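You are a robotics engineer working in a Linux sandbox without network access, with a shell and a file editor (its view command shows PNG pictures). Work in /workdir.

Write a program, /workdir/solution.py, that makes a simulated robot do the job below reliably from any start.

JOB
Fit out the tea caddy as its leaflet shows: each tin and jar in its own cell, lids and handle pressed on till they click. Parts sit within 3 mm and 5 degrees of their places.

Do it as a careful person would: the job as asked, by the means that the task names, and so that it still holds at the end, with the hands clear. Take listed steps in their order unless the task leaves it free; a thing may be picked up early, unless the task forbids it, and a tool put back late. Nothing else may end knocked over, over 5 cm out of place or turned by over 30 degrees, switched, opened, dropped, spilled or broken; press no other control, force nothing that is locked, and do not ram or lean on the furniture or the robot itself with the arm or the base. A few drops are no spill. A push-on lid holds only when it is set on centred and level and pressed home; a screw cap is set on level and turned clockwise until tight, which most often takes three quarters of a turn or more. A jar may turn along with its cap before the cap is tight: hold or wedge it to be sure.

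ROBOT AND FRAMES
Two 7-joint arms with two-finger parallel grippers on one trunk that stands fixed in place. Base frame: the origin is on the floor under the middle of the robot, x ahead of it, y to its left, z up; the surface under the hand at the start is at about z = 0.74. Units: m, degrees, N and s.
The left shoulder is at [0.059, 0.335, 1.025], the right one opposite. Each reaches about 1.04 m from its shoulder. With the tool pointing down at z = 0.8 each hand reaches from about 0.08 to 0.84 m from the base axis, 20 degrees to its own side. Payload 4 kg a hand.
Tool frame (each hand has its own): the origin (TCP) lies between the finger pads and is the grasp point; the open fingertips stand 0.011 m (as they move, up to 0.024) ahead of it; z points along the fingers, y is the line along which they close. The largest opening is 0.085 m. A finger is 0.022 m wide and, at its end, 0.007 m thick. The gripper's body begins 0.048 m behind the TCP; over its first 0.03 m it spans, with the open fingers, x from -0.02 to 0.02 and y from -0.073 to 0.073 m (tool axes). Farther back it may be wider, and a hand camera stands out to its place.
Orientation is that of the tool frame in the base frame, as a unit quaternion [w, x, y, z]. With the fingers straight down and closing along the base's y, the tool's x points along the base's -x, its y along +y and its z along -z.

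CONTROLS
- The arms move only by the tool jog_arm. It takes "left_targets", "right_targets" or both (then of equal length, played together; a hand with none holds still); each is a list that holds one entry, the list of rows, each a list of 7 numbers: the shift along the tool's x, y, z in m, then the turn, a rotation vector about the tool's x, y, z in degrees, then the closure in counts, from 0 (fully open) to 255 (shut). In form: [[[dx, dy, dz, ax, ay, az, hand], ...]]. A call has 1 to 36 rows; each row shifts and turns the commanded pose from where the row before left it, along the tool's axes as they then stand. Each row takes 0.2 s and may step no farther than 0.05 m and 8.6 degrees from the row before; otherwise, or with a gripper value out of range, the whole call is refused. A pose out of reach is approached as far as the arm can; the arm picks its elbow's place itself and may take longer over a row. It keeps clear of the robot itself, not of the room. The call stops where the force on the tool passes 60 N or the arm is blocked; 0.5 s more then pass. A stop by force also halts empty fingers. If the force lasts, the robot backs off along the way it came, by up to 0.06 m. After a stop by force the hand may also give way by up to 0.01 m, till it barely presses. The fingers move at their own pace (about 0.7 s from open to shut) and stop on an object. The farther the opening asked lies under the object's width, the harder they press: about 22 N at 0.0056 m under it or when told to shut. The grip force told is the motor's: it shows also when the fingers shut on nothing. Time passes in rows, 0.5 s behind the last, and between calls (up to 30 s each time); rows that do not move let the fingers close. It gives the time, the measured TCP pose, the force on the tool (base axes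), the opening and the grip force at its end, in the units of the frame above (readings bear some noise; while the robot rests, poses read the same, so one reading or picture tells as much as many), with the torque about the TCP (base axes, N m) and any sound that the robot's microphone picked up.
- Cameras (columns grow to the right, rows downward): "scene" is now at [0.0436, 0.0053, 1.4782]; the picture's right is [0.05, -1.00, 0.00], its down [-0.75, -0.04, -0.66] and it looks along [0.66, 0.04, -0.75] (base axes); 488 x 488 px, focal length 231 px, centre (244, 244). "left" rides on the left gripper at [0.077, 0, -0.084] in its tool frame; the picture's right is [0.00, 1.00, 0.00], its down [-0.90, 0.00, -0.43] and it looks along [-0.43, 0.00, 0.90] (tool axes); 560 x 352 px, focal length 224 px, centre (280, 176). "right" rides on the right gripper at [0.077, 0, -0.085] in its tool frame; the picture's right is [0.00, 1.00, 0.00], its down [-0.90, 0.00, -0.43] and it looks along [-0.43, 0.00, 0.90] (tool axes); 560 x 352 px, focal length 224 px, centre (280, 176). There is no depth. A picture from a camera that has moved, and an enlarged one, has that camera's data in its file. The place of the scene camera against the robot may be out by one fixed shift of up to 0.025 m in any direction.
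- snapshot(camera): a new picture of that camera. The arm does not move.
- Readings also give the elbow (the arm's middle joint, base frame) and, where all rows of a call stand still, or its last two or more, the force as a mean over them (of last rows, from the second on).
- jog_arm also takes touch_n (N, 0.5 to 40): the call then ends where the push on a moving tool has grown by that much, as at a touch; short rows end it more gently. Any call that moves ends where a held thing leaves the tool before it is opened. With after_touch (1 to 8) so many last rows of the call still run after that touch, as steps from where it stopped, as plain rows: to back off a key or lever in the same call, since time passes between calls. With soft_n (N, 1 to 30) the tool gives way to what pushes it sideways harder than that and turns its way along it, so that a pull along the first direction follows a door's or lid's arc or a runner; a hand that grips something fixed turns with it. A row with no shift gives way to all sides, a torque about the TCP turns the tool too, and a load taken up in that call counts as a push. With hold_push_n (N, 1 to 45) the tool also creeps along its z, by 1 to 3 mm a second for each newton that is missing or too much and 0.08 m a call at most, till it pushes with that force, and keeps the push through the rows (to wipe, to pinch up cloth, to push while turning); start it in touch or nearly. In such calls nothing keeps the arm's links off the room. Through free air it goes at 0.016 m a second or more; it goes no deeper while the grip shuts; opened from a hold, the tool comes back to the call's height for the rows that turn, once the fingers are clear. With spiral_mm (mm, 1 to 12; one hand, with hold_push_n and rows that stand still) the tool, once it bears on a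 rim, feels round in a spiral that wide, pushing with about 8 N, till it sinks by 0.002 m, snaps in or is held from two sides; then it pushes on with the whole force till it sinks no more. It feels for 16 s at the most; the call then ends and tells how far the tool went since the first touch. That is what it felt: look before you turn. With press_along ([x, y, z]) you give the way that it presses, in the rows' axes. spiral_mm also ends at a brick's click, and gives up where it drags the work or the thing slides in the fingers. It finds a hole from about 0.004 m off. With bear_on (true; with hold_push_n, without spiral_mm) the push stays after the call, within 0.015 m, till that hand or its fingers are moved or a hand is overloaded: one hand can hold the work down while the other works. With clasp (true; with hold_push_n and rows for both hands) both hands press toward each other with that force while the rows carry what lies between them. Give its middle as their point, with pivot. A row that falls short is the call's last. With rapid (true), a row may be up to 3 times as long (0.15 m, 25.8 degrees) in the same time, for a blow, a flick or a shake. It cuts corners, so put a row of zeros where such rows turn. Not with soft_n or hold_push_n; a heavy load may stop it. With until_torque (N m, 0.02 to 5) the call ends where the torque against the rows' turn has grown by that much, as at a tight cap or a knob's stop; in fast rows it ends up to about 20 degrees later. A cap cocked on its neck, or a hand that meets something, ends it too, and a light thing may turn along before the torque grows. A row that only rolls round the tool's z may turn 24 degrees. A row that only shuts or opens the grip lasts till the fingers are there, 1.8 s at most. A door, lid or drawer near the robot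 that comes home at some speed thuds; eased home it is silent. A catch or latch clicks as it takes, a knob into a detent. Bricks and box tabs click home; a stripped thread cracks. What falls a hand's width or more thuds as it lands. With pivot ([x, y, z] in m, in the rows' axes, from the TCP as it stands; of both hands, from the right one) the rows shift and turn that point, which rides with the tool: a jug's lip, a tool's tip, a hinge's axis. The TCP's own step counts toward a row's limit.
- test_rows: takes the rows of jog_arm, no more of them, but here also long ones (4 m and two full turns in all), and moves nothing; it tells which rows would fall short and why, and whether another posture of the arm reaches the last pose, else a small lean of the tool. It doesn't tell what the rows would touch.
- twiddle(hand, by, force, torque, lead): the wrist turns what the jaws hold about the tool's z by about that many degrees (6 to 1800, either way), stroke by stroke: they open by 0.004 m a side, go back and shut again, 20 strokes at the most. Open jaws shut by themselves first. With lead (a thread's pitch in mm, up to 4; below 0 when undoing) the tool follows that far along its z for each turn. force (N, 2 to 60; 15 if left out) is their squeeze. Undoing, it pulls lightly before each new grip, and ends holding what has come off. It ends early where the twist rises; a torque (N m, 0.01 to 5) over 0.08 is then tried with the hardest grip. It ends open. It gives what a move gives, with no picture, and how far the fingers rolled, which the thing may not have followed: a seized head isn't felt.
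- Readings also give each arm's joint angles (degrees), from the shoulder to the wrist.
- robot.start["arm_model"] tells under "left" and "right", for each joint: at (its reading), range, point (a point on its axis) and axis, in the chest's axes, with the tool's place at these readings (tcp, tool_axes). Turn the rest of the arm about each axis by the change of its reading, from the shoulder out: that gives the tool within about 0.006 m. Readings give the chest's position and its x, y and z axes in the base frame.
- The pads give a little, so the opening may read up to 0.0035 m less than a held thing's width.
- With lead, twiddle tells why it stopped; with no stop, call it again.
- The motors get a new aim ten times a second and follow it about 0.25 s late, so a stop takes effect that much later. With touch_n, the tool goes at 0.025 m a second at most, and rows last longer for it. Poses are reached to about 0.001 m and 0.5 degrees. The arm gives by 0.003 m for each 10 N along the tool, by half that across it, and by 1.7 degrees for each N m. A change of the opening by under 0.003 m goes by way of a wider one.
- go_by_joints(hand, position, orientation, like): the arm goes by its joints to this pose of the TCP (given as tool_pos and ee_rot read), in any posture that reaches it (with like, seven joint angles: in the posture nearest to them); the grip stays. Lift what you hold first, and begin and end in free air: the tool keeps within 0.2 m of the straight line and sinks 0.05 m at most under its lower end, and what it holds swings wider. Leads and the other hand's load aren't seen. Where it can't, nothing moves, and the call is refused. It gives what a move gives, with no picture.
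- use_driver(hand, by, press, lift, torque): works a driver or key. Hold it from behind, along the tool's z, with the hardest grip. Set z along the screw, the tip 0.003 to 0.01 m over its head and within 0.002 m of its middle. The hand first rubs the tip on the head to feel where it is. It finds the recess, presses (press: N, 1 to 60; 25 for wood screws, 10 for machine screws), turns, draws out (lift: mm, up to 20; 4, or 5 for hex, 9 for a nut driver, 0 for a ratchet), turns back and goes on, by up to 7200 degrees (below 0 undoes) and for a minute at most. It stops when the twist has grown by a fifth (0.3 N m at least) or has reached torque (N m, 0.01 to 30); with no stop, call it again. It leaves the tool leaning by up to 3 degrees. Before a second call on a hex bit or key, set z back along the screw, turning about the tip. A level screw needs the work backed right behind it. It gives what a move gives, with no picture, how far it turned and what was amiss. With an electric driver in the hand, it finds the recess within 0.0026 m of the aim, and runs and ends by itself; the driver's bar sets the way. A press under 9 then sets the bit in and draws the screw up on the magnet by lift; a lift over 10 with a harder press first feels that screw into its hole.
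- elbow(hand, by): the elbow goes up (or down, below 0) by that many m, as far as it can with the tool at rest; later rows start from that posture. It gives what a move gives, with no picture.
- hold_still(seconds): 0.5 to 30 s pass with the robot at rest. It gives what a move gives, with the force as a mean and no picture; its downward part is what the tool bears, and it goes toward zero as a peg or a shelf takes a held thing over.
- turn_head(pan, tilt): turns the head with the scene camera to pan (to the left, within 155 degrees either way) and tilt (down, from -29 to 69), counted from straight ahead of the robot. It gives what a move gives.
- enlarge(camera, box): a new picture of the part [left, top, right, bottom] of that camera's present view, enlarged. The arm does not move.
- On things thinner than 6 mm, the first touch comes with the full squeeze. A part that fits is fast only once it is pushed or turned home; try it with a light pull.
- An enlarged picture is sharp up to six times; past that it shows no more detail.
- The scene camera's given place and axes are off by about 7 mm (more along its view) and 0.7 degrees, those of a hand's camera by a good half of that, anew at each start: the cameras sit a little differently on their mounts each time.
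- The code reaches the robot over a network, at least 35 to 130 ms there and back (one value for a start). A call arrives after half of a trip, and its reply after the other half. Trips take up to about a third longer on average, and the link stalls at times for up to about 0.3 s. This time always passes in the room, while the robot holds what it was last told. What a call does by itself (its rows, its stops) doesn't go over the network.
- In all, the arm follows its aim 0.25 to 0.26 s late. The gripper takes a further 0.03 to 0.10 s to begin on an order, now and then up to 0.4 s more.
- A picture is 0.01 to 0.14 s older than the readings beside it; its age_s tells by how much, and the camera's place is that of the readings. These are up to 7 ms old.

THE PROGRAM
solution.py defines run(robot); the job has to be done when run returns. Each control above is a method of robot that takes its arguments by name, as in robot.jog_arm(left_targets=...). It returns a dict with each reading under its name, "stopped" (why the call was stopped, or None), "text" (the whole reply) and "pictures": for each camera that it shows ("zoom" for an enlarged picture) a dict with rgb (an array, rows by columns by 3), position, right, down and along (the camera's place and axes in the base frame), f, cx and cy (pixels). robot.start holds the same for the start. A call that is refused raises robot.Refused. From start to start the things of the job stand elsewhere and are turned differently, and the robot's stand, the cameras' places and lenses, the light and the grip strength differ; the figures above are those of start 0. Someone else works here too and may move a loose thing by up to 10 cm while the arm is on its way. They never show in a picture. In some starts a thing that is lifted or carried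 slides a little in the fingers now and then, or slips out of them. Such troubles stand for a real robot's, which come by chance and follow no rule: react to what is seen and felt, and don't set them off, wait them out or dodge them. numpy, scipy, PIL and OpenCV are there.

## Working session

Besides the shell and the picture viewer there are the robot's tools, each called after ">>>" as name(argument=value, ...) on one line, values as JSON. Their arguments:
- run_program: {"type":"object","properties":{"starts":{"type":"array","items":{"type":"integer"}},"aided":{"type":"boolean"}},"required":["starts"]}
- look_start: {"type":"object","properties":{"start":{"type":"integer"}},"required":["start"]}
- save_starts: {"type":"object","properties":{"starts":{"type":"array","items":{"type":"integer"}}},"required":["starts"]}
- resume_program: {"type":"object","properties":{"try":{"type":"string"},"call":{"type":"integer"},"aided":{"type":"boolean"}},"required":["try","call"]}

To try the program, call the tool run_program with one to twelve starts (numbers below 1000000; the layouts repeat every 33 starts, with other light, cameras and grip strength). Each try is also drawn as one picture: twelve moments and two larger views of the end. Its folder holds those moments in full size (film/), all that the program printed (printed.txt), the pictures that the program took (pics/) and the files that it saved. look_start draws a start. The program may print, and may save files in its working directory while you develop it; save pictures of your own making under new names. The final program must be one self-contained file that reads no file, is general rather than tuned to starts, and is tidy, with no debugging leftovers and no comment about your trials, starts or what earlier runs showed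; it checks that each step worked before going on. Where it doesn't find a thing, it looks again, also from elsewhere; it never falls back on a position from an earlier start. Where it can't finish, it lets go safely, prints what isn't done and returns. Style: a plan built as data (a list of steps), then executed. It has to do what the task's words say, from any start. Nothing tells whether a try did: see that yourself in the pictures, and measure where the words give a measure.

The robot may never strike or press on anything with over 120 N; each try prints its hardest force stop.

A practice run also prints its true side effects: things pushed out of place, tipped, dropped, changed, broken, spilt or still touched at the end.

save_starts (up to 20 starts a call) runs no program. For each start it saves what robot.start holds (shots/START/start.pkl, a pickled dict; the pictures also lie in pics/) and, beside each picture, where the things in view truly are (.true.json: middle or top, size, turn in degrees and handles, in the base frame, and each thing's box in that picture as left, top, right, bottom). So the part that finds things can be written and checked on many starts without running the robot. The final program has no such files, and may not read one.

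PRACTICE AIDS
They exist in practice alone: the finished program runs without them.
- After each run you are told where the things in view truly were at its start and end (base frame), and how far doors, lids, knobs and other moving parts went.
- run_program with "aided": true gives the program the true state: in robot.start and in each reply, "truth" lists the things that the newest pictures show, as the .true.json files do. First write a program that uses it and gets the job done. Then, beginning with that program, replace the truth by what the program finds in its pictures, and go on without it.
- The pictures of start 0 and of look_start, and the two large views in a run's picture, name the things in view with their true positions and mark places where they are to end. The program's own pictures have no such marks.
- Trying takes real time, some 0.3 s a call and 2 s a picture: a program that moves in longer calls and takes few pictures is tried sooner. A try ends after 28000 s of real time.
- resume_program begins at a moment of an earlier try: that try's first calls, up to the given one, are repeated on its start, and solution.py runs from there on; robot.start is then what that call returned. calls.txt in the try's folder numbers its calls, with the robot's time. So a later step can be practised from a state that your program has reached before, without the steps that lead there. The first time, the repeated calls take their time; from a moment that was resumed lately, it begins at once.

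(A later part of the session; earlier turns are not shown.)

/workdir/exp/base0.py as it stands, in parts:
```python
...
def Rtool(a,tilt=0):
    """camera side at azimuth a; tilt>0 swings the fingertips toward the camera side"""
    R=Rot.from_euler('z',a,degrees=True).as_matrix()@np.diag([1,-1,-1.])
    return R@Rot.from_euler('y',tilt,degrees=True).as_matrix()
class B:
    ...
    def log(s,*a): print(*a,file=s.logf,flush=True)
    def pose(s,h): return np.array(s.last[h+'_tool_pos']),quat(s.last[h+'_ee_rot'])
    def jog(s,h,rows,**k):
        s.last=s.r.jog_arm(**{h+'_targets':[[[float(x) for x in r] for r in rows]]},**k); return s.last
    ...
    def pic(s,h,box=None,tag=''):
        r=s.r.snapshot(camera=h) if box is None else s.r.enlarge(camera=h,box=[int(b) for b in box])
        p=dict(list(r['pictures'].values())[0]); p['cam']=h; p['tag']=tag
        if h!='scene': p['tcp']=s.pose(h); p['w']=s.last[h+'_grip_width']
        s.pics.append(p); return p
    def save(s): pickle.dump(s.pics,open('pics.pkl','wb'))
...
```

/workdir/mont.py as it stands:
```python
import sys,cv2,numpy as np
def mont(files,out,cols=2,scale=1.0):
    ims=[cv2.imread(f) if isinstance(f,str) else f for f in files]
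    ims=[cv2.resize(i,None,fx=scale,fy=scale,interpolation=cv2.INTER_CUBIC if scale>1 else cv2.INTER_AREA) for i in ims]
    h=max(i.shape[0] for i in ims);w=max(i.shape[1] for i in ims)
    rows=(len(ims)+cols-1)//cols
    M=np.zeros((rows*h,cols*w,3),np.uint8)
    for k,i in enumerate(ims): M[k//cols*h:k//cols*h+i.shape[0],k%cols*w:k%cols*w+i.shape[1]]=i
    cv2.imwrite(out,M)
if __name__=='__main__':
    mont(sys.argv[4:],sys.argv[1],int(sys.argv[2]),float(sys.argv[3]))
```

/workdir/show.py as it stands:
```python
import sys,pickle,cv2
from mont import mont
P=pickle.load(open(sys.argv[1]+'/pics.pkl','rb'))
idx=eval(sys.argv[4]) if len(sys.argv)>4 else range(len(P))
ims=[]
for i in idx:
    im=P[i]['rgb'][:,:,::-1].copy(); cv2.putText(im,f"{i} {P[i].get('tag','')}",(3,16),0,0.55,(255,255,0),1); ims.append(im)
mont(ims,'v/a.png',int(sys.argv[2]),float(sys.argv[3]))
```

```bash
cd /workdir; cat > exp/fit0.py <<'E'
import numpy as np, cv2, pickle
from scipy.spatial.transform import Rotation as Rot
from scipy.optimize import least_squares
def cam(p,c=np.zeros(6)):
    R=np.stack([p['right'],p['down'],p['along']],1); U,_,V=np.linalg.svd(R); R=U@V
    return p['position']+R@c[:3], R@Rot.from_rotvec(c[3:6]).as_matrix()
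def proj(p,X,c=np.zeros(6)):
    o,R=cam(p,c); d=(X-o)@R; xy=d[...,:2]/d[...,2:]
    if len(c)>6: xy=xy*(1+c[6]+c[7]*(xy**2).sum(-1,keepdims=True))
    return xy*p['f']+[p['cx']-.5,p['cy']-.5]
def rect(p,c,o,ex,ey,w,h,res):
    xs=(np.arange(int(w/res))+.5)*res-w/2; ys=(np.arange(int(h/res))+.5)*res-h/2
    X=np.array(o)+xs[None,:,None]*np.array(ex)-ys[:,None,None]*np.array(ey)
    u=proj(p,X,c).astype(np.float32)
    return cv2.remap(p['rgb'],u[...,0],u[...,1],cv2.INTER_CUBIC)[:,:,::-1].copy()
def match(p,u,n,rng):
    im=p['rgb'].astype(np.float32); s=np.arange(-rng-1,rng+1.01,.5); t=np.stack([-n[:,1],n[:,0]],1)
    pr=0
    for k in (-1.5,0,1.5):
        q=(u[:,None]+s[None,:,None]*n[:,None]+k*t[:,None]).astype(np.float32); pr=pr+cv2.remap(im,q[...,0],q[...,1],cv2.INTER_LINEAR)/3
    g=(pr[:,3:]-pr[:,:-3]).mean(2); sc=(s[3:]+s[:-3])/2
    i=np.clip(g.argmax(1),1,g.shape[1]-2); r=np.arange(len(u)); a,b,cc=g[r,i-1],g[r,i],g[r,i+1]
    off=sc[i]+.5*np.clip(.5*(a-cc)/np.minimum(a-2*b+cc,-1e-6),-1,1)
    H,W=im.shape[:2]; ok=(u[:,0]>4)&(u[:,0]<W-5)&(u[:,1]>4)&(u[:,1]<H-5)&(b>12)
    return off,ok
E
cat > exp/c1.py <<'E'
from fit0 import *
P=pickle.load(open('../runs/005_start0/pics.pkl','rb'))[:16]
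def model(q,signs):
    x,y,yaw,zt,L,W,H=q; R=Rot.from_euler('z',yaw).as_matrix(); pts=[];out=[];tan=[]
    for k,(nx,ny) in enumerate([(1,0),(-1,0),(0,1),(0,-1)]):
        s=np.linspace(-.92,.92,30); s=s[abs(s)>.3] if nx else s
        X=np.stack([np.full_like(s,nx*L/2) if nx else s*L/2, s*W/2 if nx else np.full_like(s,ny*W/2), np.full_like(s,zt-(H if signs[k] else 0))],1)
        pts.append(X@R.T+[x,y,0]); out.append(np.tile(R@[nx,ny,0],(len(s),1))); tan.append(np.tile(R@[-ny,nx,0],(len(s),1)))
    return np.vstack(pts),np.vstack(out),np.vstack(tan)
v=np.array([.468,.113,np.radians(-170),.782,.248,.13,.042,0,0,0,0,0,0,0,0,0])
for it,rng in enumerate([14,8,4,3,2,2]):
    obs=[]
    for p in P:
        c=v[7:15]; o,_=cam(p,c); R=Rot.from_euler('z',v[2]).as_matrix(); l=R.T@(o-[v[0],v[1],0])
        sg=[l[0]>v[4]/2,l[0]<-v[4]/2,l[1]>v[5]/2,l[1]<-v[5]/2]
        X,O,T=model(v[:7],sg); u=proj(p,X,c); t=proj(p,X+T*1e-3,c)-u; t/=np.linalg.norm(t,axis=1)[:,None]; n=np.stack([t[:,1],-t[:,0]],1)
        n*=np.sign(((proj(p,X+O*1e-3,c)-u)*n).sum(1))[:,None]
        off,ok=match(p,u,n,rng); obs.append((p,sg,u+off[:,None]*n,n,ok))
    def res(v,sep=False):
        r=[(((proj(p,model(v[:7],sg)[0],v[7:15])-m)*n).sum(1)+v[15])[ok] for p,sg,m,n,ok in obs]
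        return r if sep else np.concatenate(r)
    s=least_squares(res,v,loss='cauchy',f_scale=max(.3,rng/8),x_scale='jac'); v=s.x
    print(np.round(v[:7],4),np.degrees(v[2]).round(2),np.round(v[7:10]*1e3,2),np.degrees(v[10:13]).round(2),v[13:].round(4),np.median(abs(s.fun)).round(3))
print([np.median(abs(r)).round(2) for r in res(v,True)])
np.save('c1.npy',v)
R=Rot.from_euler('z',v[2]).as_matrix()
ims=[rect(P[i],v[7:15],[v[0],v[1],v[3]],R[:,0],R[:,1],.3,.15,.0002) for i in (9,11)]
cv2.imwrite('../v/a.png',(np.vstack(ims)/255.)**.7*255)
E
cd exp; python3 c1.py
```

```text
[ 0.4681  0.1123 -2.971   0.7817  0.2514  0.1323  0.0421] -170.23 [  2.39  -8.65 -21.3 ] [-1.23 -0.35 -0.17] [ 0.0569  0.0282 -0.4215] 0.512
[ 0.468   0.1123 -2.97    0.7814  0.2354  0.1241  0.0373] -170.17 [ 1.14 -0.85 11.24] [-0.21 -0.15 -0.11] [ 0.0071  0.0077 -0.2992] 0.207
[ 0.468   0.1123 -2.9715  0.7814  0.2358  0.1242  0.0371] -170.25 [ 1.11 -0.16 13.03] [-0.05 -0.14 -0.02] [-0.0019  0.0037 -0.0953] 0.135
[ 0.468   0.1123 -2.9715  0.7815  0.2357  0.1241  0.0371] -170.25 [ 1.02 -0.13 13.26] [-0.05 -0.12 -0.01] [-0.0029  0.0032 -0.0727] 0.134
[ 0.468   0.1123 -2.9711  0.7815  0.2362  0.1244  0.0371] -170.23 [ 0.95 -0.16 12.78] [-0.05 -0.11 -0.03] [-0.0033  0.0029 -0.0699] 0.132
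[ 0.468   0.1123 -2.971   0.7815  0.2364  0.1245  0.0372] -170.23 [ 0.94 -0.18 12.6 ] [-0.05 -0.11 -0.04] [-0.0033  0.0029 -0.0699] 0.132
[np.float64(0.1), np.float64(0.15), np.float64(0.11), np.float64(0.12), np.float64(0.21), np.float64(0.1), np.float64(0.08), np.float64(0.1), np.float64(0.11), np.float64(0.15), np.float64(0.15), np.float64(0.18), np.float64(0.14), np.float64(0.27), np.float64(0.14), np.float64(0.16)][ WARN:0@2.493] global loadsave.cpp:1063 imwrite_ Unsupported depth image for selected encoder is fallbacked to CV_8U.
```

View /workdir/v/a.png

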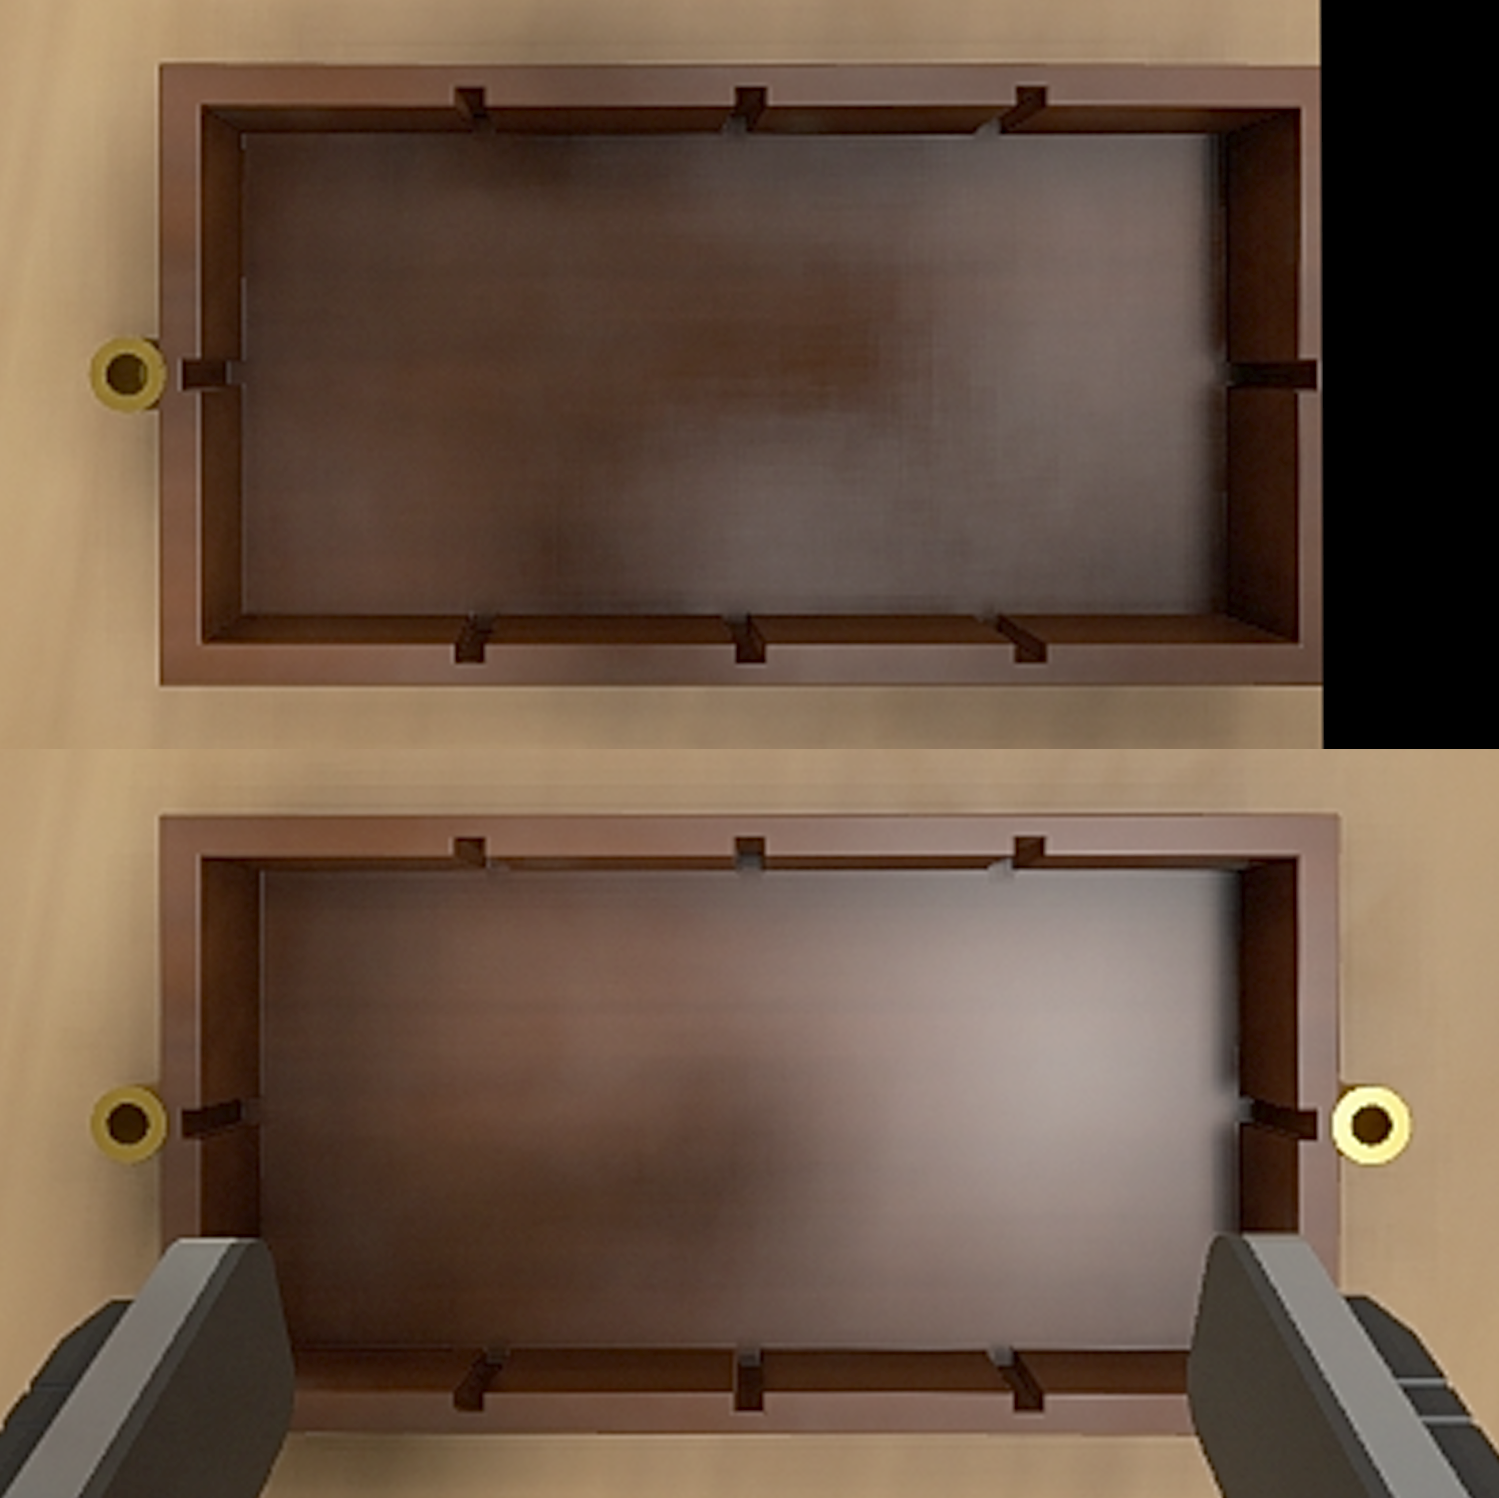

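```bash
cd /workdir/exp; sed -e 's/x,y,yaw,zt,L,W,H=q;/x,y,yaw,zt,L,W,H=q; L=.248;/' -e 's/^    def res(v,sep=False):/    v[4]=.248\n    def res(v,sep=False):/' -e 's/return r if sep else np.concatenate(r)/return r if sep else np.concatenate(r+[v[13:15]*1e5,[v[4]-.248]])/' c1.py > c1b.py; python3 c1b.py 2>/dev/null | tail -2; cd ..
cat > exp/base1.py <<'E'
class B1(B):
    def __init__(s,robot):
        B.__init__(s,robot); s.c={h:s.pose(h) for h in ('left','right')}
        for h in s.c:
            R=s.c[h][1]; a=np.degrees(np.arctan2(R[1,0],R[0,0])); s.a[h]=a if abs(a)<175 else (-180. if h=='left' else 180.)
            s.t[h]=np.degrees(np.arcsin(R[2,0])); s.g[h]=0 if s.last[h+'_grip_width']>.08 else 255
    def go(s,h,p,a=None,t=None,step=0.045,g=None,**k):
        a=s.a[h] if a is None else a; t=s.t[h] if t is None else t
        if g is not None: s.g[h]=g
        p0,R0=s.c[h]; p=np.array(p,float)
        n=int(max(1,np.ceil(np.linalg.norm(p-p0)/step),np.ceil(np.hypot(a-s.a[h],t-s.t[h])/8)))
        rows=[]; pp,RR=p0,R0
        for i in range(1,n+1):
            u=i/n; P=p0+(p-p0)*u; R=Rtool(s.a[h]+(a-s.a[h])*u,s.t[h]+(t-s.t[h])*u)
            rows.append([*(RR.T@(P-pp)),*Rot.from_matrix(RR.T@R).as_rotvec(degrees=True),s.g[h]]); pp,RR=P,R
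        for i in range(0,len(rows),36): r=s.jog(h,rows[i:i+36],**k)
        s.a[h]=a;s.t[h]=t; s.c[h]=(pp,RR)
        if r['stopped'] or 'hold_push_n' in k: s.c[h]=(s.pose(h)[0],RR)
        s.rep(h,p,a,t); return r
    def grip(s,h,g): s.g[h]=g; s.jog(h,[[0]*6+[g]]); s.rep(h,s.c[h][0],s.a[h],s.t[h])
    def rep(s,h,p,a,t):
        P,R=s.pose(h); r=s.last
        extra={k:v for k,v in r.items() if not k.startswith(('left_','right_','chest','head','time_s','text','pictures','truth','left joints','right joints')) and v}
        s.log(h[0],np.round(p,4),round(a),t,'e',np.round((P-p)*1e3,1),np.round(Rot.from_matrix(R@Rtool(a,t).T).as_rotvec(degrees=True),1),'F',r[h+'_force'],'w',r[h+'_grip_width'],r[h+'_finger_force'],extra or '')
    def zoom(s,h,X,half,tag=''):
        if not hasattr(s,'ref'): s.ref={}
        P,R=s.pose(h); d=R.T@(np.array(X)-P)-[0.077,0,-0.084]
        z=d@[-.43,0,.903]; u=280+224*d[1]/z; v=176+224*(d@[-.903,0,-.43])/z; w=224*half/z
        w=min(w,175); u=np.clip(u,w*1.59,560-w*1.59); v=np.clip(v,w,352-w)
        return s.pic(h,[u-w*1.59,v-w,u+w*1.59,v+w],tag)
E
cat > exp/e3.py <<'E'
def run(robot):
    b=B1(robot); L='left'; Rr='right'
    yaw=np.radians(-170.24); ex=np.array([np.cos(yaw),np.sin(yaw),0]); ey=np.array([-ex[1],ex[0],0]); C=np.array([0.468,0.1123,0])
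    Z=np.array([0,0,1.])
    b.go(Rr,[0.36,-0.2,0.93],60,45)
    for k,y in enumerate([0.35,0.41,0.47]):
        b.go(L,[0.605,y,0.88],0,0,g=170)
        if k==0: b.zoom(L,[0.605,y,0.78],0.08,'short')
        b.go(L,[0.605,y,0.795],step=0.02); b.grip(L,255)
        if k==0: b.zoom(L,[0.635,y,0.786],0.04,'held0')
        b.go(L,[0.605,y,0.86],step=0.02)
        T=C+ex*0.059*(1-k)
        b.go(L,T+Z*0.86,-80.24)
        b.go(L,T+Z*0.832,step=0.01)
        if k==0:
            b.pic(L); b.zoom(L,T+ey*.04+Z*0.8,0.04,'hover'); b.pic(Rr); b.zoom(Rr,T+Z*0.83,0.12); b.zoom(Rr,T+Z*0.79,0.05)
        r=b.go(L,T+Z*0.82,step=0.003,touch_n=4)
        if r['stopped']:
            r=b.go(L,b.c[L][0],hold_push_n=8,spiral_mm=3)
        p=b.c[L][0].copy(); p[2]=0.79
        b.go(L,p,step=0.005,touch_n=10)
        b.grip(L,170); b.go(L,T+Z*0.88)
    b.pic(L)
    b.go(L,[0.699,0.44,0.88],-90,0,g=170); b.pic(L)
    b.go(L,[0.699,0.41-0.0295,0.88]); b.go(L,[0.699,0.41-0.0295,0.795],step=0.02); b.grip(L,255)
    b.go(L,[0.699,0.41-0.0295,0.86],step=0.02)
    T=C-ex*0.0295
    b.go(L,T+Z*0.86,9.76); b.go(L,T+Z*0.838,step=0.01)
    b.pic(L);b.pic(Rr); b.zoom(Rr,C+Z*0.8,0.1)
    r=b.go(L,T+Z*0.81,step=0.003,touch_n=4)
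    if r['stopped']:
        r=b.go(L,b.c[L][0],hold_push_n=8,spiral_mm=3)
    p=b.c[L][0].copy(); p[2]=0.79
    b.go(L,p,step=0.005,touch_n=10)
    b.grip(L,170); b.go(L,T+Z*0.9); b.pic(L); b.zoom(Rr,C+Z*0.8,0.1)
    b.save()
E
cat exp/base0.py exp/base1.py exp/e3.py > solution.py
```

```text
[ 0.468   0.1122 -2.971   0.7815  0.248   0.1306  0.039 ] -170.23 [ 1.   -1.81 -0.86] [-0.1  -0.11 -0.04] [-0.      0.     -0.0686] 0.132
[np.float64(0.09), np.float64(0.15), np.float64(0.11), np.float64(0.13), np.float64(0.22), np.float64(0.1), np.float64(0.06), np.float64(0.11), np.float64(0.11), np.float64(0.15), np.float64(0.13), np.float64(0.19), np.float64(0.14), np.float64(0.26), np.float64(0.14), np.float64(0.18)]
```

>>> run_program(starts=[0])

```text
start 0: the program ran to its end; ended at 92 s after 58 calls; force stops 1, the hardest at 65 N; side effects: none; picture: runs/007_start0/film.png
truly, at the start (base frame, m): tea caddy middle [0.468, 0.113, 0.761], turned -170.0 degrees; short divider middle [0.605, 0.47, 0.766], turned 0.0 degrees; short divider middle [0.605, 0.41, 0.766], turned 0.0 degrees; short divider middle [0.605, 0.35, 0.766], turned 0.0 degrees; long divider middle [0.699, 0.41, 0.766], turned -90.0 degrees; black tea tin middle [0.644, -0.305, 0.787], turned -26.0 degrees; green tea tin middle [0.425, -0.081, 0.782], turned -51.0 degrees; mint tea tin middle [0.691, -0.447, 0.782], turned 108.0 degrees; lemon tea tin middle [0.919, -0.171, 0.782], turned 112.0 degrees; coffee jar middle [0.546, -0.156, 0.781], turned 118.0 degrees; cocoa jar middle [0.789, -0.376, 0.776], turned 76.0 degrees; sugar jar middle [0.65, -0.173, 0.781], turned 21.0 degrees; honey jar middle [0.839, -0.284, 0.776], turned -118.0 degrees; tin lid middle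 [0.446, -0.188, 0.748], turned -102.0 degrees; tin lid middle [0.682, -0.004, 0.748], turned 134.0 degrees; tin lid middle [0.56, -0.256, 0.753], turned 90.0 degrees
truly, at the end (base frame, m): tea caddy middle [0.461, 0.114, 0.761], turned -170.0 degrees; short divider middle [0.529, 0.121, 0.787], turned -80.0 degrees; short divider middle [0.461, 0.112, 0.786], turned -80.0 degrees; short divider middle [0.404, 0.103, 0.77], turned -80.0 degrees; long divider middle [0.699, 0.41, 0.766], turned -90.0 degrees; black tea tin middle [0.644, -0.305, 0.787], turned -26.0 degrees; green tea tin middle [0.425, -0.081, 0.782], turned -51.0 degrees; mint tea tin middle [0.691, -0.447, 0.782], turned 108.0 degrees; lemon tea tin middle [0.919, -0.171, 0.782], turned 112.0 degrees; coffee jar middle [0.546, -0.156, 0.781], turned 118.0 degrees; cocoa jar middle [0.789, -0.376, 0.776], turned 76.0 degrees; sugar jar middle [0.65, -0.173, 0.781], turned 21.0 degrees; honey jar middle [0.839, -0.284, 0.776], turned -118.0 degrees; tin lid middle [0.446, -0.188, 0.748], turned -102.0 degrees; tin lid middle [0.682, -0.004, 0.748], turned 134.0 degrees; tin lid middle [0.56, -0.256, 0.753], turned 90.0 degrees
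```

```bash
cd /workdir; cat runs/007*/log.txt; python3 show.py runs/007_start0 3 1.0
```

```text
r [ 0.36 -0.2   0.93] 60 45 e [ 0.1 -1.3  0. ] [-0.3  0.2  0.1] F [0.0, -0.3, 0.3] w 0.0852 0.0 
l [0.605 0.35  0.88 ] 0 0 e [-1.3 -0.7 -0.7] [0.  0.  0.2] F [-1.0, -0.1, 0.5] w 0.0289 0.1 
l [0.605 0.35  0.795] 0 0 e [-0.1  1.2 -1. ] [0.  0.  0.2] F [-0.1, 0.7, 0.1] w 0.0289 0.0 
l [0.605 0.35  0.795] 0 0 e [-0.3  0.9 -0.3] [-0.1  0.   0.1] F [-0.1, -2.0, -0.3] w 0.005 19.4 
l [0.605 0.35  0.86 ] 0 0 e [-0.5 -0.1  0.3] [0.  0.  0.2] F [0.4, 0.2, 0.2] w 0.0044 19.8 
l [0.4099 0.1023 0.86  ] -80 0 e [ 0.4 -1.1  0.2] [ 0.2 -0.1 -0.1] F [0.6, -0.2, -1.0] w 0.0044 20.3 
l [0.4099 0.1023 0.832 ] -80 0 e [ 0.2 -0.1 -0.7] [0.1 0.2 0.1] F [-0.8, 0.6, 0.2] w 0.0044 19.8 
l [0.4099 0.1023 0.82  ] -80 0 e [ 0.4  0.1 -0.9] [0.3 0.  0.1] F [-0.6, 1.7, -1.0] w 0.0044 19.6 
l [0.4099 0.1023 0.79  ] -80 0 e [ 0.3 -0.6 11.2] [0.2 0.  0.1] F [-0.4, 1.2, 1.1] w 0.0044 20.2 {'stopped': "stopped in row 6 (left hand): the force on the tool changed by as much as was asked; the commanded pose now lies on the row's line, as far along as the tool got", 'stopped in row 6 (left hand)': "the force on the tool changed by as much as was asked; the commanded pose now lies on the row's line, as far along as the tool got"}
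l [0.4102 0.1017 0.8012] -80 0 e [ 0.1 -0.9  0. ] [0.2 0.  0.1] F [1.0, 0.5, 0.6] w 0.0281 0.1 
l [0.4099 0.1023 0.88  ] -80 0 e [-0.2 -0.1 -0.6] [ 0.1 -0.1  0.1] F [0.3, 0.6, 0.1] w 0.0281 0.0 
l [0.605 0.41  0.88 ] 0 0 e [ 0.2 -0.1 -2.5] [-0.3  0.2  0.1] F [0.4, -0.2, 0.5] w 0.0281 0.1 
l [0.605 0.41  0.795] 0 0 e [-1.6 -0.1 -0.5] [-0.2  0.1  0. ] F [0.3, 0.1, 0.4] w 0.0281 0.0 
l [0.605 0.41  0.795] 0 0 e [-1.9  0.  -0.7] [-0.2  0.2  0. ] F [-0.7, 0.1, 0.9] w 0.0046 19.5 
l [0.605 0.41  0.86 ] 0 0 e [-1.6  0.2 -0.2] [-0.2  0.2  0. ] F [0.2, -0.4, -0.6] w 0.0046 20.4 
l [0.468  0.1123 0.86  ] -80 0 e [-0.6 -1.4  1.1] [ 0.1 -0.1 -0.1] F [-0.2, 0.3, -1.2] w 0.0046 19.8 
l [0.468  0.1123 0.832 ] -80 0 e [-1.4  0.2 -0.6] [0.2 0.  0.1] F [0.5, -0.3, 0.1] w 0.0046 19.6 
l [0.468  0.1123 0.82  ] -80 0 e [0.4 0.3 8.7] [-0.1 -0.2  0.1] F [0.0, 0.0, -0.6] w 0.0057 19.5 {'stopped': "stopped in row 4 (left hand): the force on the tool changed by as much as was asked; the commanded pose now lies on the row's line, as far along as the tool got", 'stopped in row 4 (left hand)': "the force on the tool changed by as much as was asked; the commanded pose now lies on the row's line, as far along as the tool got"}
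l [0.4684 0.1126 0.8287] -80 0 e [ -9.4   2.6 -16.2] [-0.6 -1.3  0.4] F [6.7, -4.0, 7.0] w 0.0057 20.0 {'the left tool went since the first touch': [-0.0093, 0.0014, -0.0003]}
l [0.459  0.1152 0.79  ] -80 0 e [ 0.6  0.4 21.9] [-0.4 -1.4  0.5] F [-0.4, 0.1, -0.6] w 0.0057 19.8 {'stopped': "stopped in row 3 (left hand): the force on the tool changed by as much as was asked; the commanded pose now lies on the row's line, as far along as the tool got", 'stopped in row 3 (left hand)': "the force on the tool changed by as much as was asked; the commanded pose now lies on the row's line, as far along as the tool got"}
l [0.4596 0.1156 0.8119] -80 0 e [0. 0. 0.] [-0.4 -1.4  0.5] F [1.2, -1.2, -0.7] w 0.028 0.0 
l [0.468  0.1123 0.88  ] -80 0 e [-0.4  0.7  0.2] [-0.5 -1.5  0.5] F [-0.1, -0.2, -0.5] w 0.028 0.1 
l [0.605 0.47  0.88 ] 0 0 e [-3.8  1.8  1.1] [-0.6 -1.1  0.5] F [0.1, 0.0, -0.3] w 0.028 0.1 
l [0.605 0.47  0.795] 0 0 e [-2.1  1.2  0.7] [-0.5 -1.1  0.3] F [0.5, -0.2, 0.2] w 0.028 0.1 
l [0.605 0.47  0.795] 0 0 e [-2.  1.  1.] [-0.5 -1.1  0.3] F [0.3, -0.8, 1.0] w 0.005 19.8 
l [0.605 0.47  0.86 ] 0 0 e [-4.9 -0.1  1. ] [-0.5 -1.3  0.3] F [-0.3, 0.4, 0.4] w 0.0045 20.4 
l [0.5261 0.1223 0.86  ] -80 0 e [-0.2 -0.5  1. ] [-0.5 -1.5  0.2] F [0.6, 0.3, -0.2] w 0.0045 20.5 
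l [0.5261 0.1223 0.832 ] -80 0 e [-0.9  1.   0.9] [-0.4 -1.4  0.5] F [-0.3, 0.5, 0.6] w 0.0045 19.9 
l [0.5261 0.1223 0.82  ] -80 0 e [ 0.2  1.8 10.4] [-0.8 -1.7  0.5] F [-0.2, -0.2, -0.9] w 0.0045 19.7 {'stopped': "stopped in row 4 (left hand): the force on the tool changed by as much as was asked; the commanded pose now lies on the row's line, as far along as the tool got", 'stopped in row 4 (left hand)': "the force on the tool changed by as much as was asked; the commanded pose now lies on the row's line, as far along as the tool got"}
l [0.5263 0.1241 0.8304] -80 0 e [  0.3   2.2 -14.2] [-2.6 -1.5  0.3] F [-0.9, -0.5, -0.4] w 0.0045 19.7 {'stopped': 'stopped in row 1 (left hand): it sank and bears again, or is held from two sides; the commanded pose is now the measured one', 'the left tool went since the first touch': [0.0008, 0.0012, -0.0085], 'stopped in row 1 (left hand)': 'it sank and bears again, or is held from two sides; the commanded pose is now the measured one'}
l [0.5266 0.1263 0.79  ] -80 0 e [ 0.5 -0.2 25.2] [-2.5 -1.5  0.3] F [-0.9, -1.0, 0.4] w 0.0055 19.6 {'stopped': "stopped in row 3 (left hand): the force on the tool changed by as much as was asked; the commanded pose now lies on the row's line, as far along as the tool got", 'stopped in row 3 (left hand)': "the force on the tool changed by as much as was asked; the commanded pose now lies on the row's line, as far along as the tool got"}
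l [0.5271 0.1261 0.8152] -80 0 e [0. 0. 0.] [-2.5 -1.5  0.3] F [0.2, -0.3, 0.2] w 0.028 0.1 
l [0.5261 0.1223 0.88  ] -80 0 e [-3.3  2.7  0.7] [-2.5 -1.7  0.1] F [-0.5, 0.2, -0.4] w 0.028 0.0 
l [0.699 0.44  0.88 ] -90 0 e [-1.3  2.3 -6.8] [-2.4 -1.7  0.2] F [0.6, 0.7, -0.4] w 0.028 0.1 
l [0.699  0.3805 0.88  ] -90 0 e [-0.6  4.5 -4.2] [-2.1 -1.6  0.2] F [-0.6, -0.7, 0.1] w 0.028 0.0 
l [0.699  0.3805 0.795 ] -90 0 e [17.6  3.2 63.7] [-1.3 -9.9  0.4] F [-3.2, -0.4, -0.1] w 0.032 0.0 {'stopped': 'stopped in row 5 (left hand): the force on the tool passed its limit at 65 N (the readings are from after the stop); the commanded pose is now the measured one', 'stops so far': '1, the hardest at 65 N', 'stopped in row 5 (left hand)': 'the force on the tool passed its limit at 65 N (the readings are from after the stop); the commanded pose is now the measured one'}
l [0.7166 0.3837 0.8587] -90 0 e [4.3 0.7 4.2] [-1.1 -9.6  0.6] F [-0.4, 0.3, 5.8] w 0.0001 17.6 {'stops so far': '1, the hardest at 65 N'}
l [0.699  0.3805 0.86  ] -90 0 e [4.9 2.4 1.5] [-1.1 -9.7  0.6] F [0.1, 3.1, 7.4] w 0.0001 17.5 {'stops so far': '1, the hardest at 65 N'}
l [0.4971 0.1173 0.86  ] 10 0 e [  7.4  -1.6 -27. ] [-1.5 -9.5  0.8] F [0.4, 0.5, -0.4] w 0.0001 18.0 {'stops so far': '1, the hardest at 65 N'}
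l [0.4971 0.1173 0.838 ] 10 0 e [ 11.3  -2.4 -27.1] [-1.6 -9.3  0.5] F [0.0, -0.3, -0.2] w 0.0001 17.4 {'stops so far': '1, the hardest at 65 N'}
l [0.4971 0.1173 0.81  ] 10 0 e [ 15.6  -3.2 -27.2] [-1.6 -9.3  0.5] F [0.8, 0.2, -0.1] w 0.0001 18.2 {'stops so far': '1, the hardest at 65 N'}
l [0.4971 0.1173 0.79  ] 10 0 e [ 16.7  -2.1 -14.8] [-1.6 -9.3  0.5] F [-1.2, -0.3, 2.6] w 0.0001 17.7 {'stopped': "stopped in row 5 (left hand): the force on the tool changed by as much as was asked; the commanded pose now lies on the row's line, as far along as the tool got", 'stops so far': '1, the hardest at 65 N', 'stopped in row 5 (left hand)': "the force on the tool changed by as much as was asked; the commanded pose now lies on the row's line, as far along as the tool got"}
l [0.5138 0.1152 0.7752] 10 0 e [ 0.  -0.5  1. ] [-1.6 -9.3  0.5] F [1.0, -0.6, 1.9] w 0.0278 0.1 {'stops so far': '1, the hardest at 65 N'}
l [0.4971 0.1173 0.9   ] 10 0 e [-19.3   2.4  -3.8] [-1.6 -9.3  0.6] F [-1.0, 0.3, 1.1] w 0.0278 0.0 {'stops so far': '1, the hardest at 65 N'}
```

View /workdir/v/a.png

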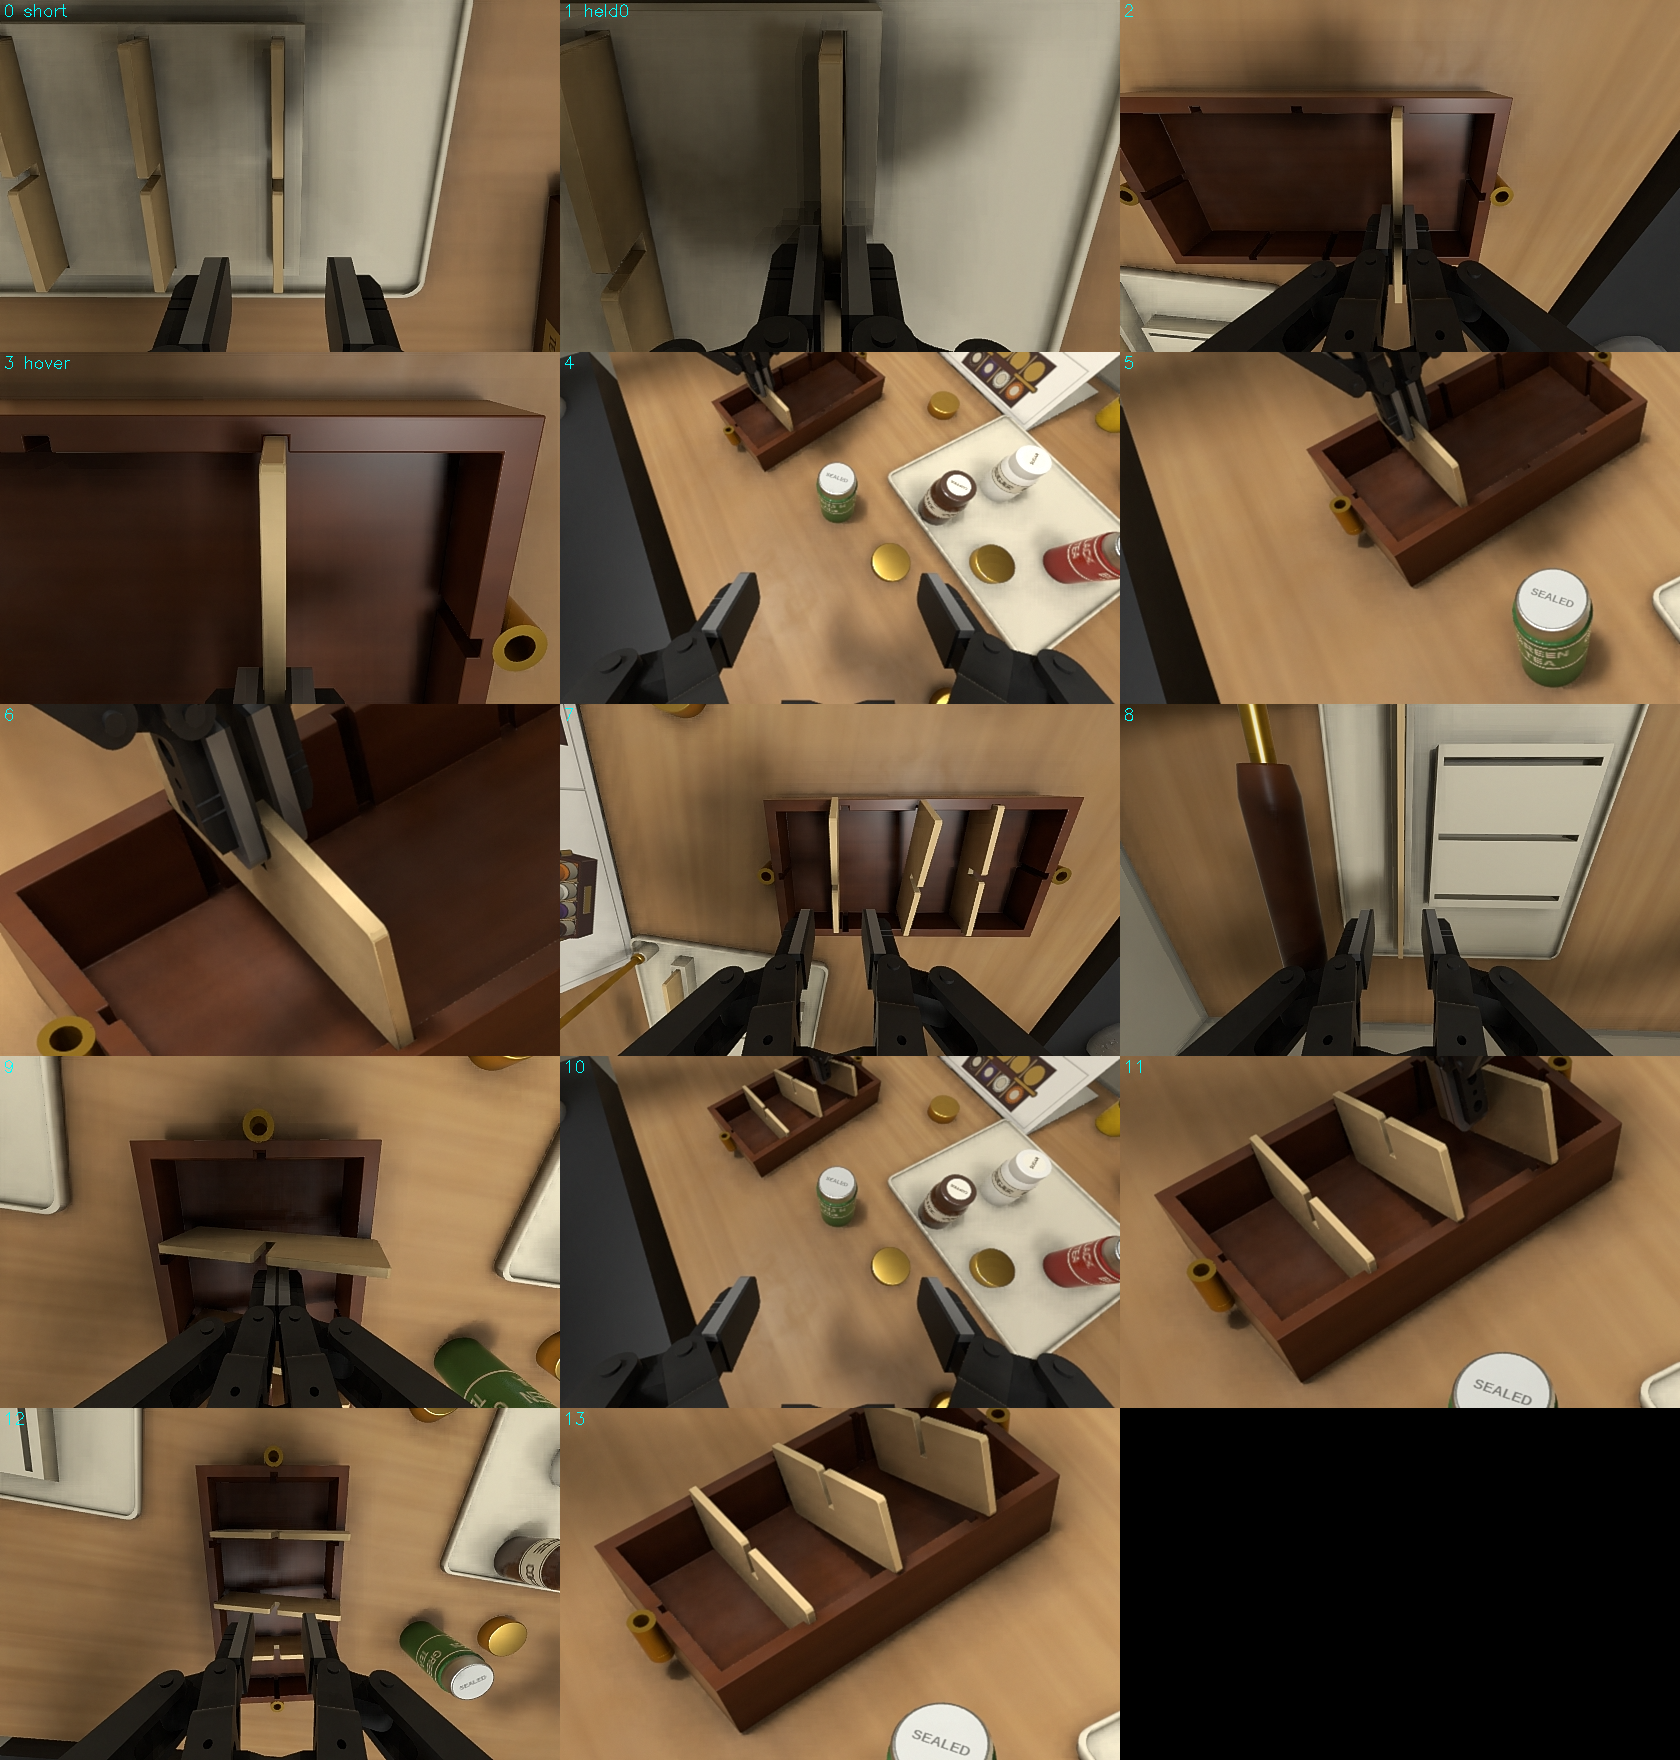

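```bash
cd /workdir; ls runs; cat > exp/m1.py <<'E'
from fit0 import *
P=pickle.load(open('../runs/005_start0/pics.pkl','rb'))
c=np.array([1e-3,-1.81e-3,-.86e-3,*np.radians([-.1,-.11,-.04])])
ims=[]
for i in (17,18,16):
    ims.append(cv2.resize(P[i]['rgb'][:,:,::-1],None,fx=2,fy=2,interpolation=cv2.INTER_CUBIC))
cv2.imwrite('../v/a.png',np.vstack(ims[:2]))
E
cd exp; python3 m1.py
```

```text
002_start1
004_start0
005_start0
006_start0
007_start0
```

View /workdir/v/a.png

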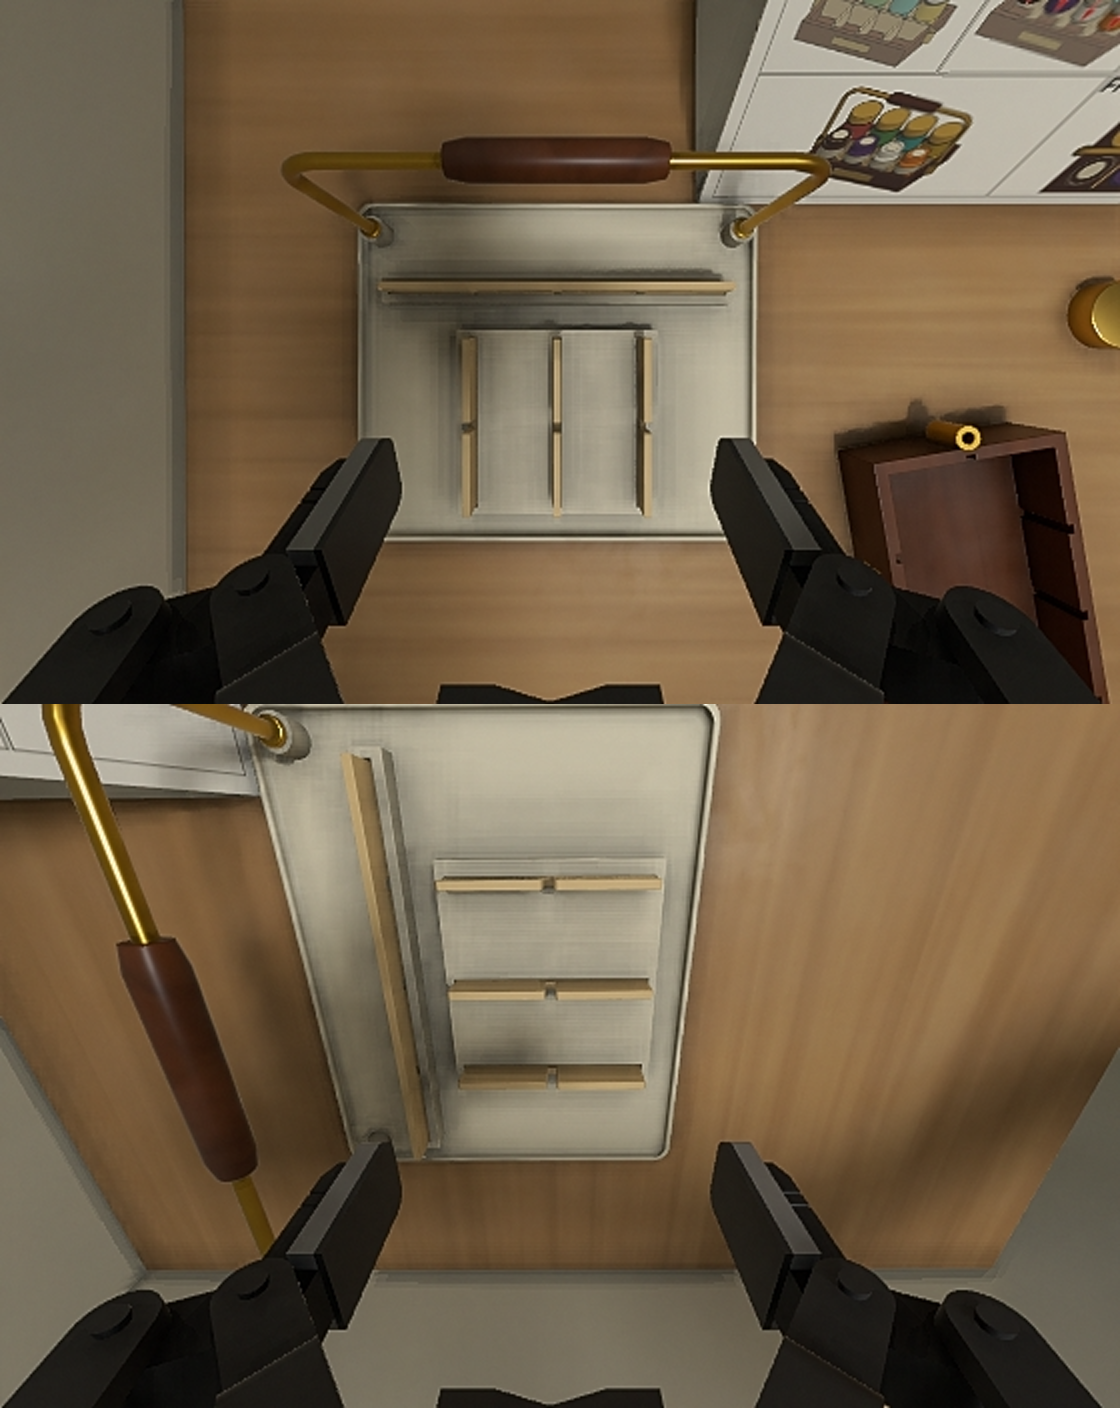

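```bash
cd /workdir/exp; cat > m2.py <<'E'
from fit0 import *
P=pickle.load(open('../runs/005_start0/pics.pkl','rb'))
c=np.array([1e-3,-1.81e-3,-.86e-3,*np.radians([-.1,-.11,-.04])])
def tri(obs):
    s=least_squares(lambda X:np.concatenate([proj(P[i],X,c)+.5-np.array(u) for i,u in obs]),[.7,.4,.8]); return s.x.round(4),s.fun.round(1)
print('grip end R',tri([(17,(335,80.5)),(18,(73.5,119))]))
print('grip end L',tri([(17,(221,80.5)),(18,(118,235.5))]))
print('collar R',tri([(17,(370.5,114.5)),(18,(138.5,14.5))]))
print('long top R',tri([(17,(367.5,143)),(18,(173.5,26))]))
print('short top',tri([(17,(326,168.5)),(18,(218.5,91.5))]),tri([(17,(326,257.5)),(18,(331,90.5))]))
print('leaflet corner',[ (lambda o,R,u:(o+(R@[(u[0]-280)/224.1,(u[1]-176)/224.1,1])*(0.74-o[2])/(R@[(u[0]-280)/224.1,(u[1]-176)/224.1,1])[2]).round(3))(*cam(P[17],c),u) for u in [(351,100),(555,102),(93,50),(93,290),(180,270),(378,270),(180,102)]])
E
python3 m2.py
```

```text
grip end R (array([0.7397, 0.3601, 0.8804]), array([-0.6,  0.6, -0.4, -0.3]))
grip end L (array([0.7399, 0.4603, 0.8807]), array([ 0.3, -0.4,  0.4,  0.3]))
collar R (array([0.7422, 0.279 , 0.7602]), array([-0.3,  0.2, -0.2, -0.1]))
long top R (array([0.6982, 0.293 , 0.7864]), array([ 0., -0.,  0.,  0.]))
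short top (array([0.663 , 0.3495, 0.7905]), array([-1. ,  1.2, -0.9, -0.6])) (array([0.5484, 0.3489, 0.7924]), array([-0.6,  1.1, -0.8, -0.5]))
leaflet corner [array([0.77, 0.3 , 0.74]), array([ 0.768, -0.011,  0.74 ]), array([0.843, 0.689, 0.74 ]), array([0.48, 0.69, 0.74]), array([0.511, 0.559, 0.74 ]), array([0.511, 0.258, 0.74 ]), array([0.765, 0.559, 0.74 ])]
```

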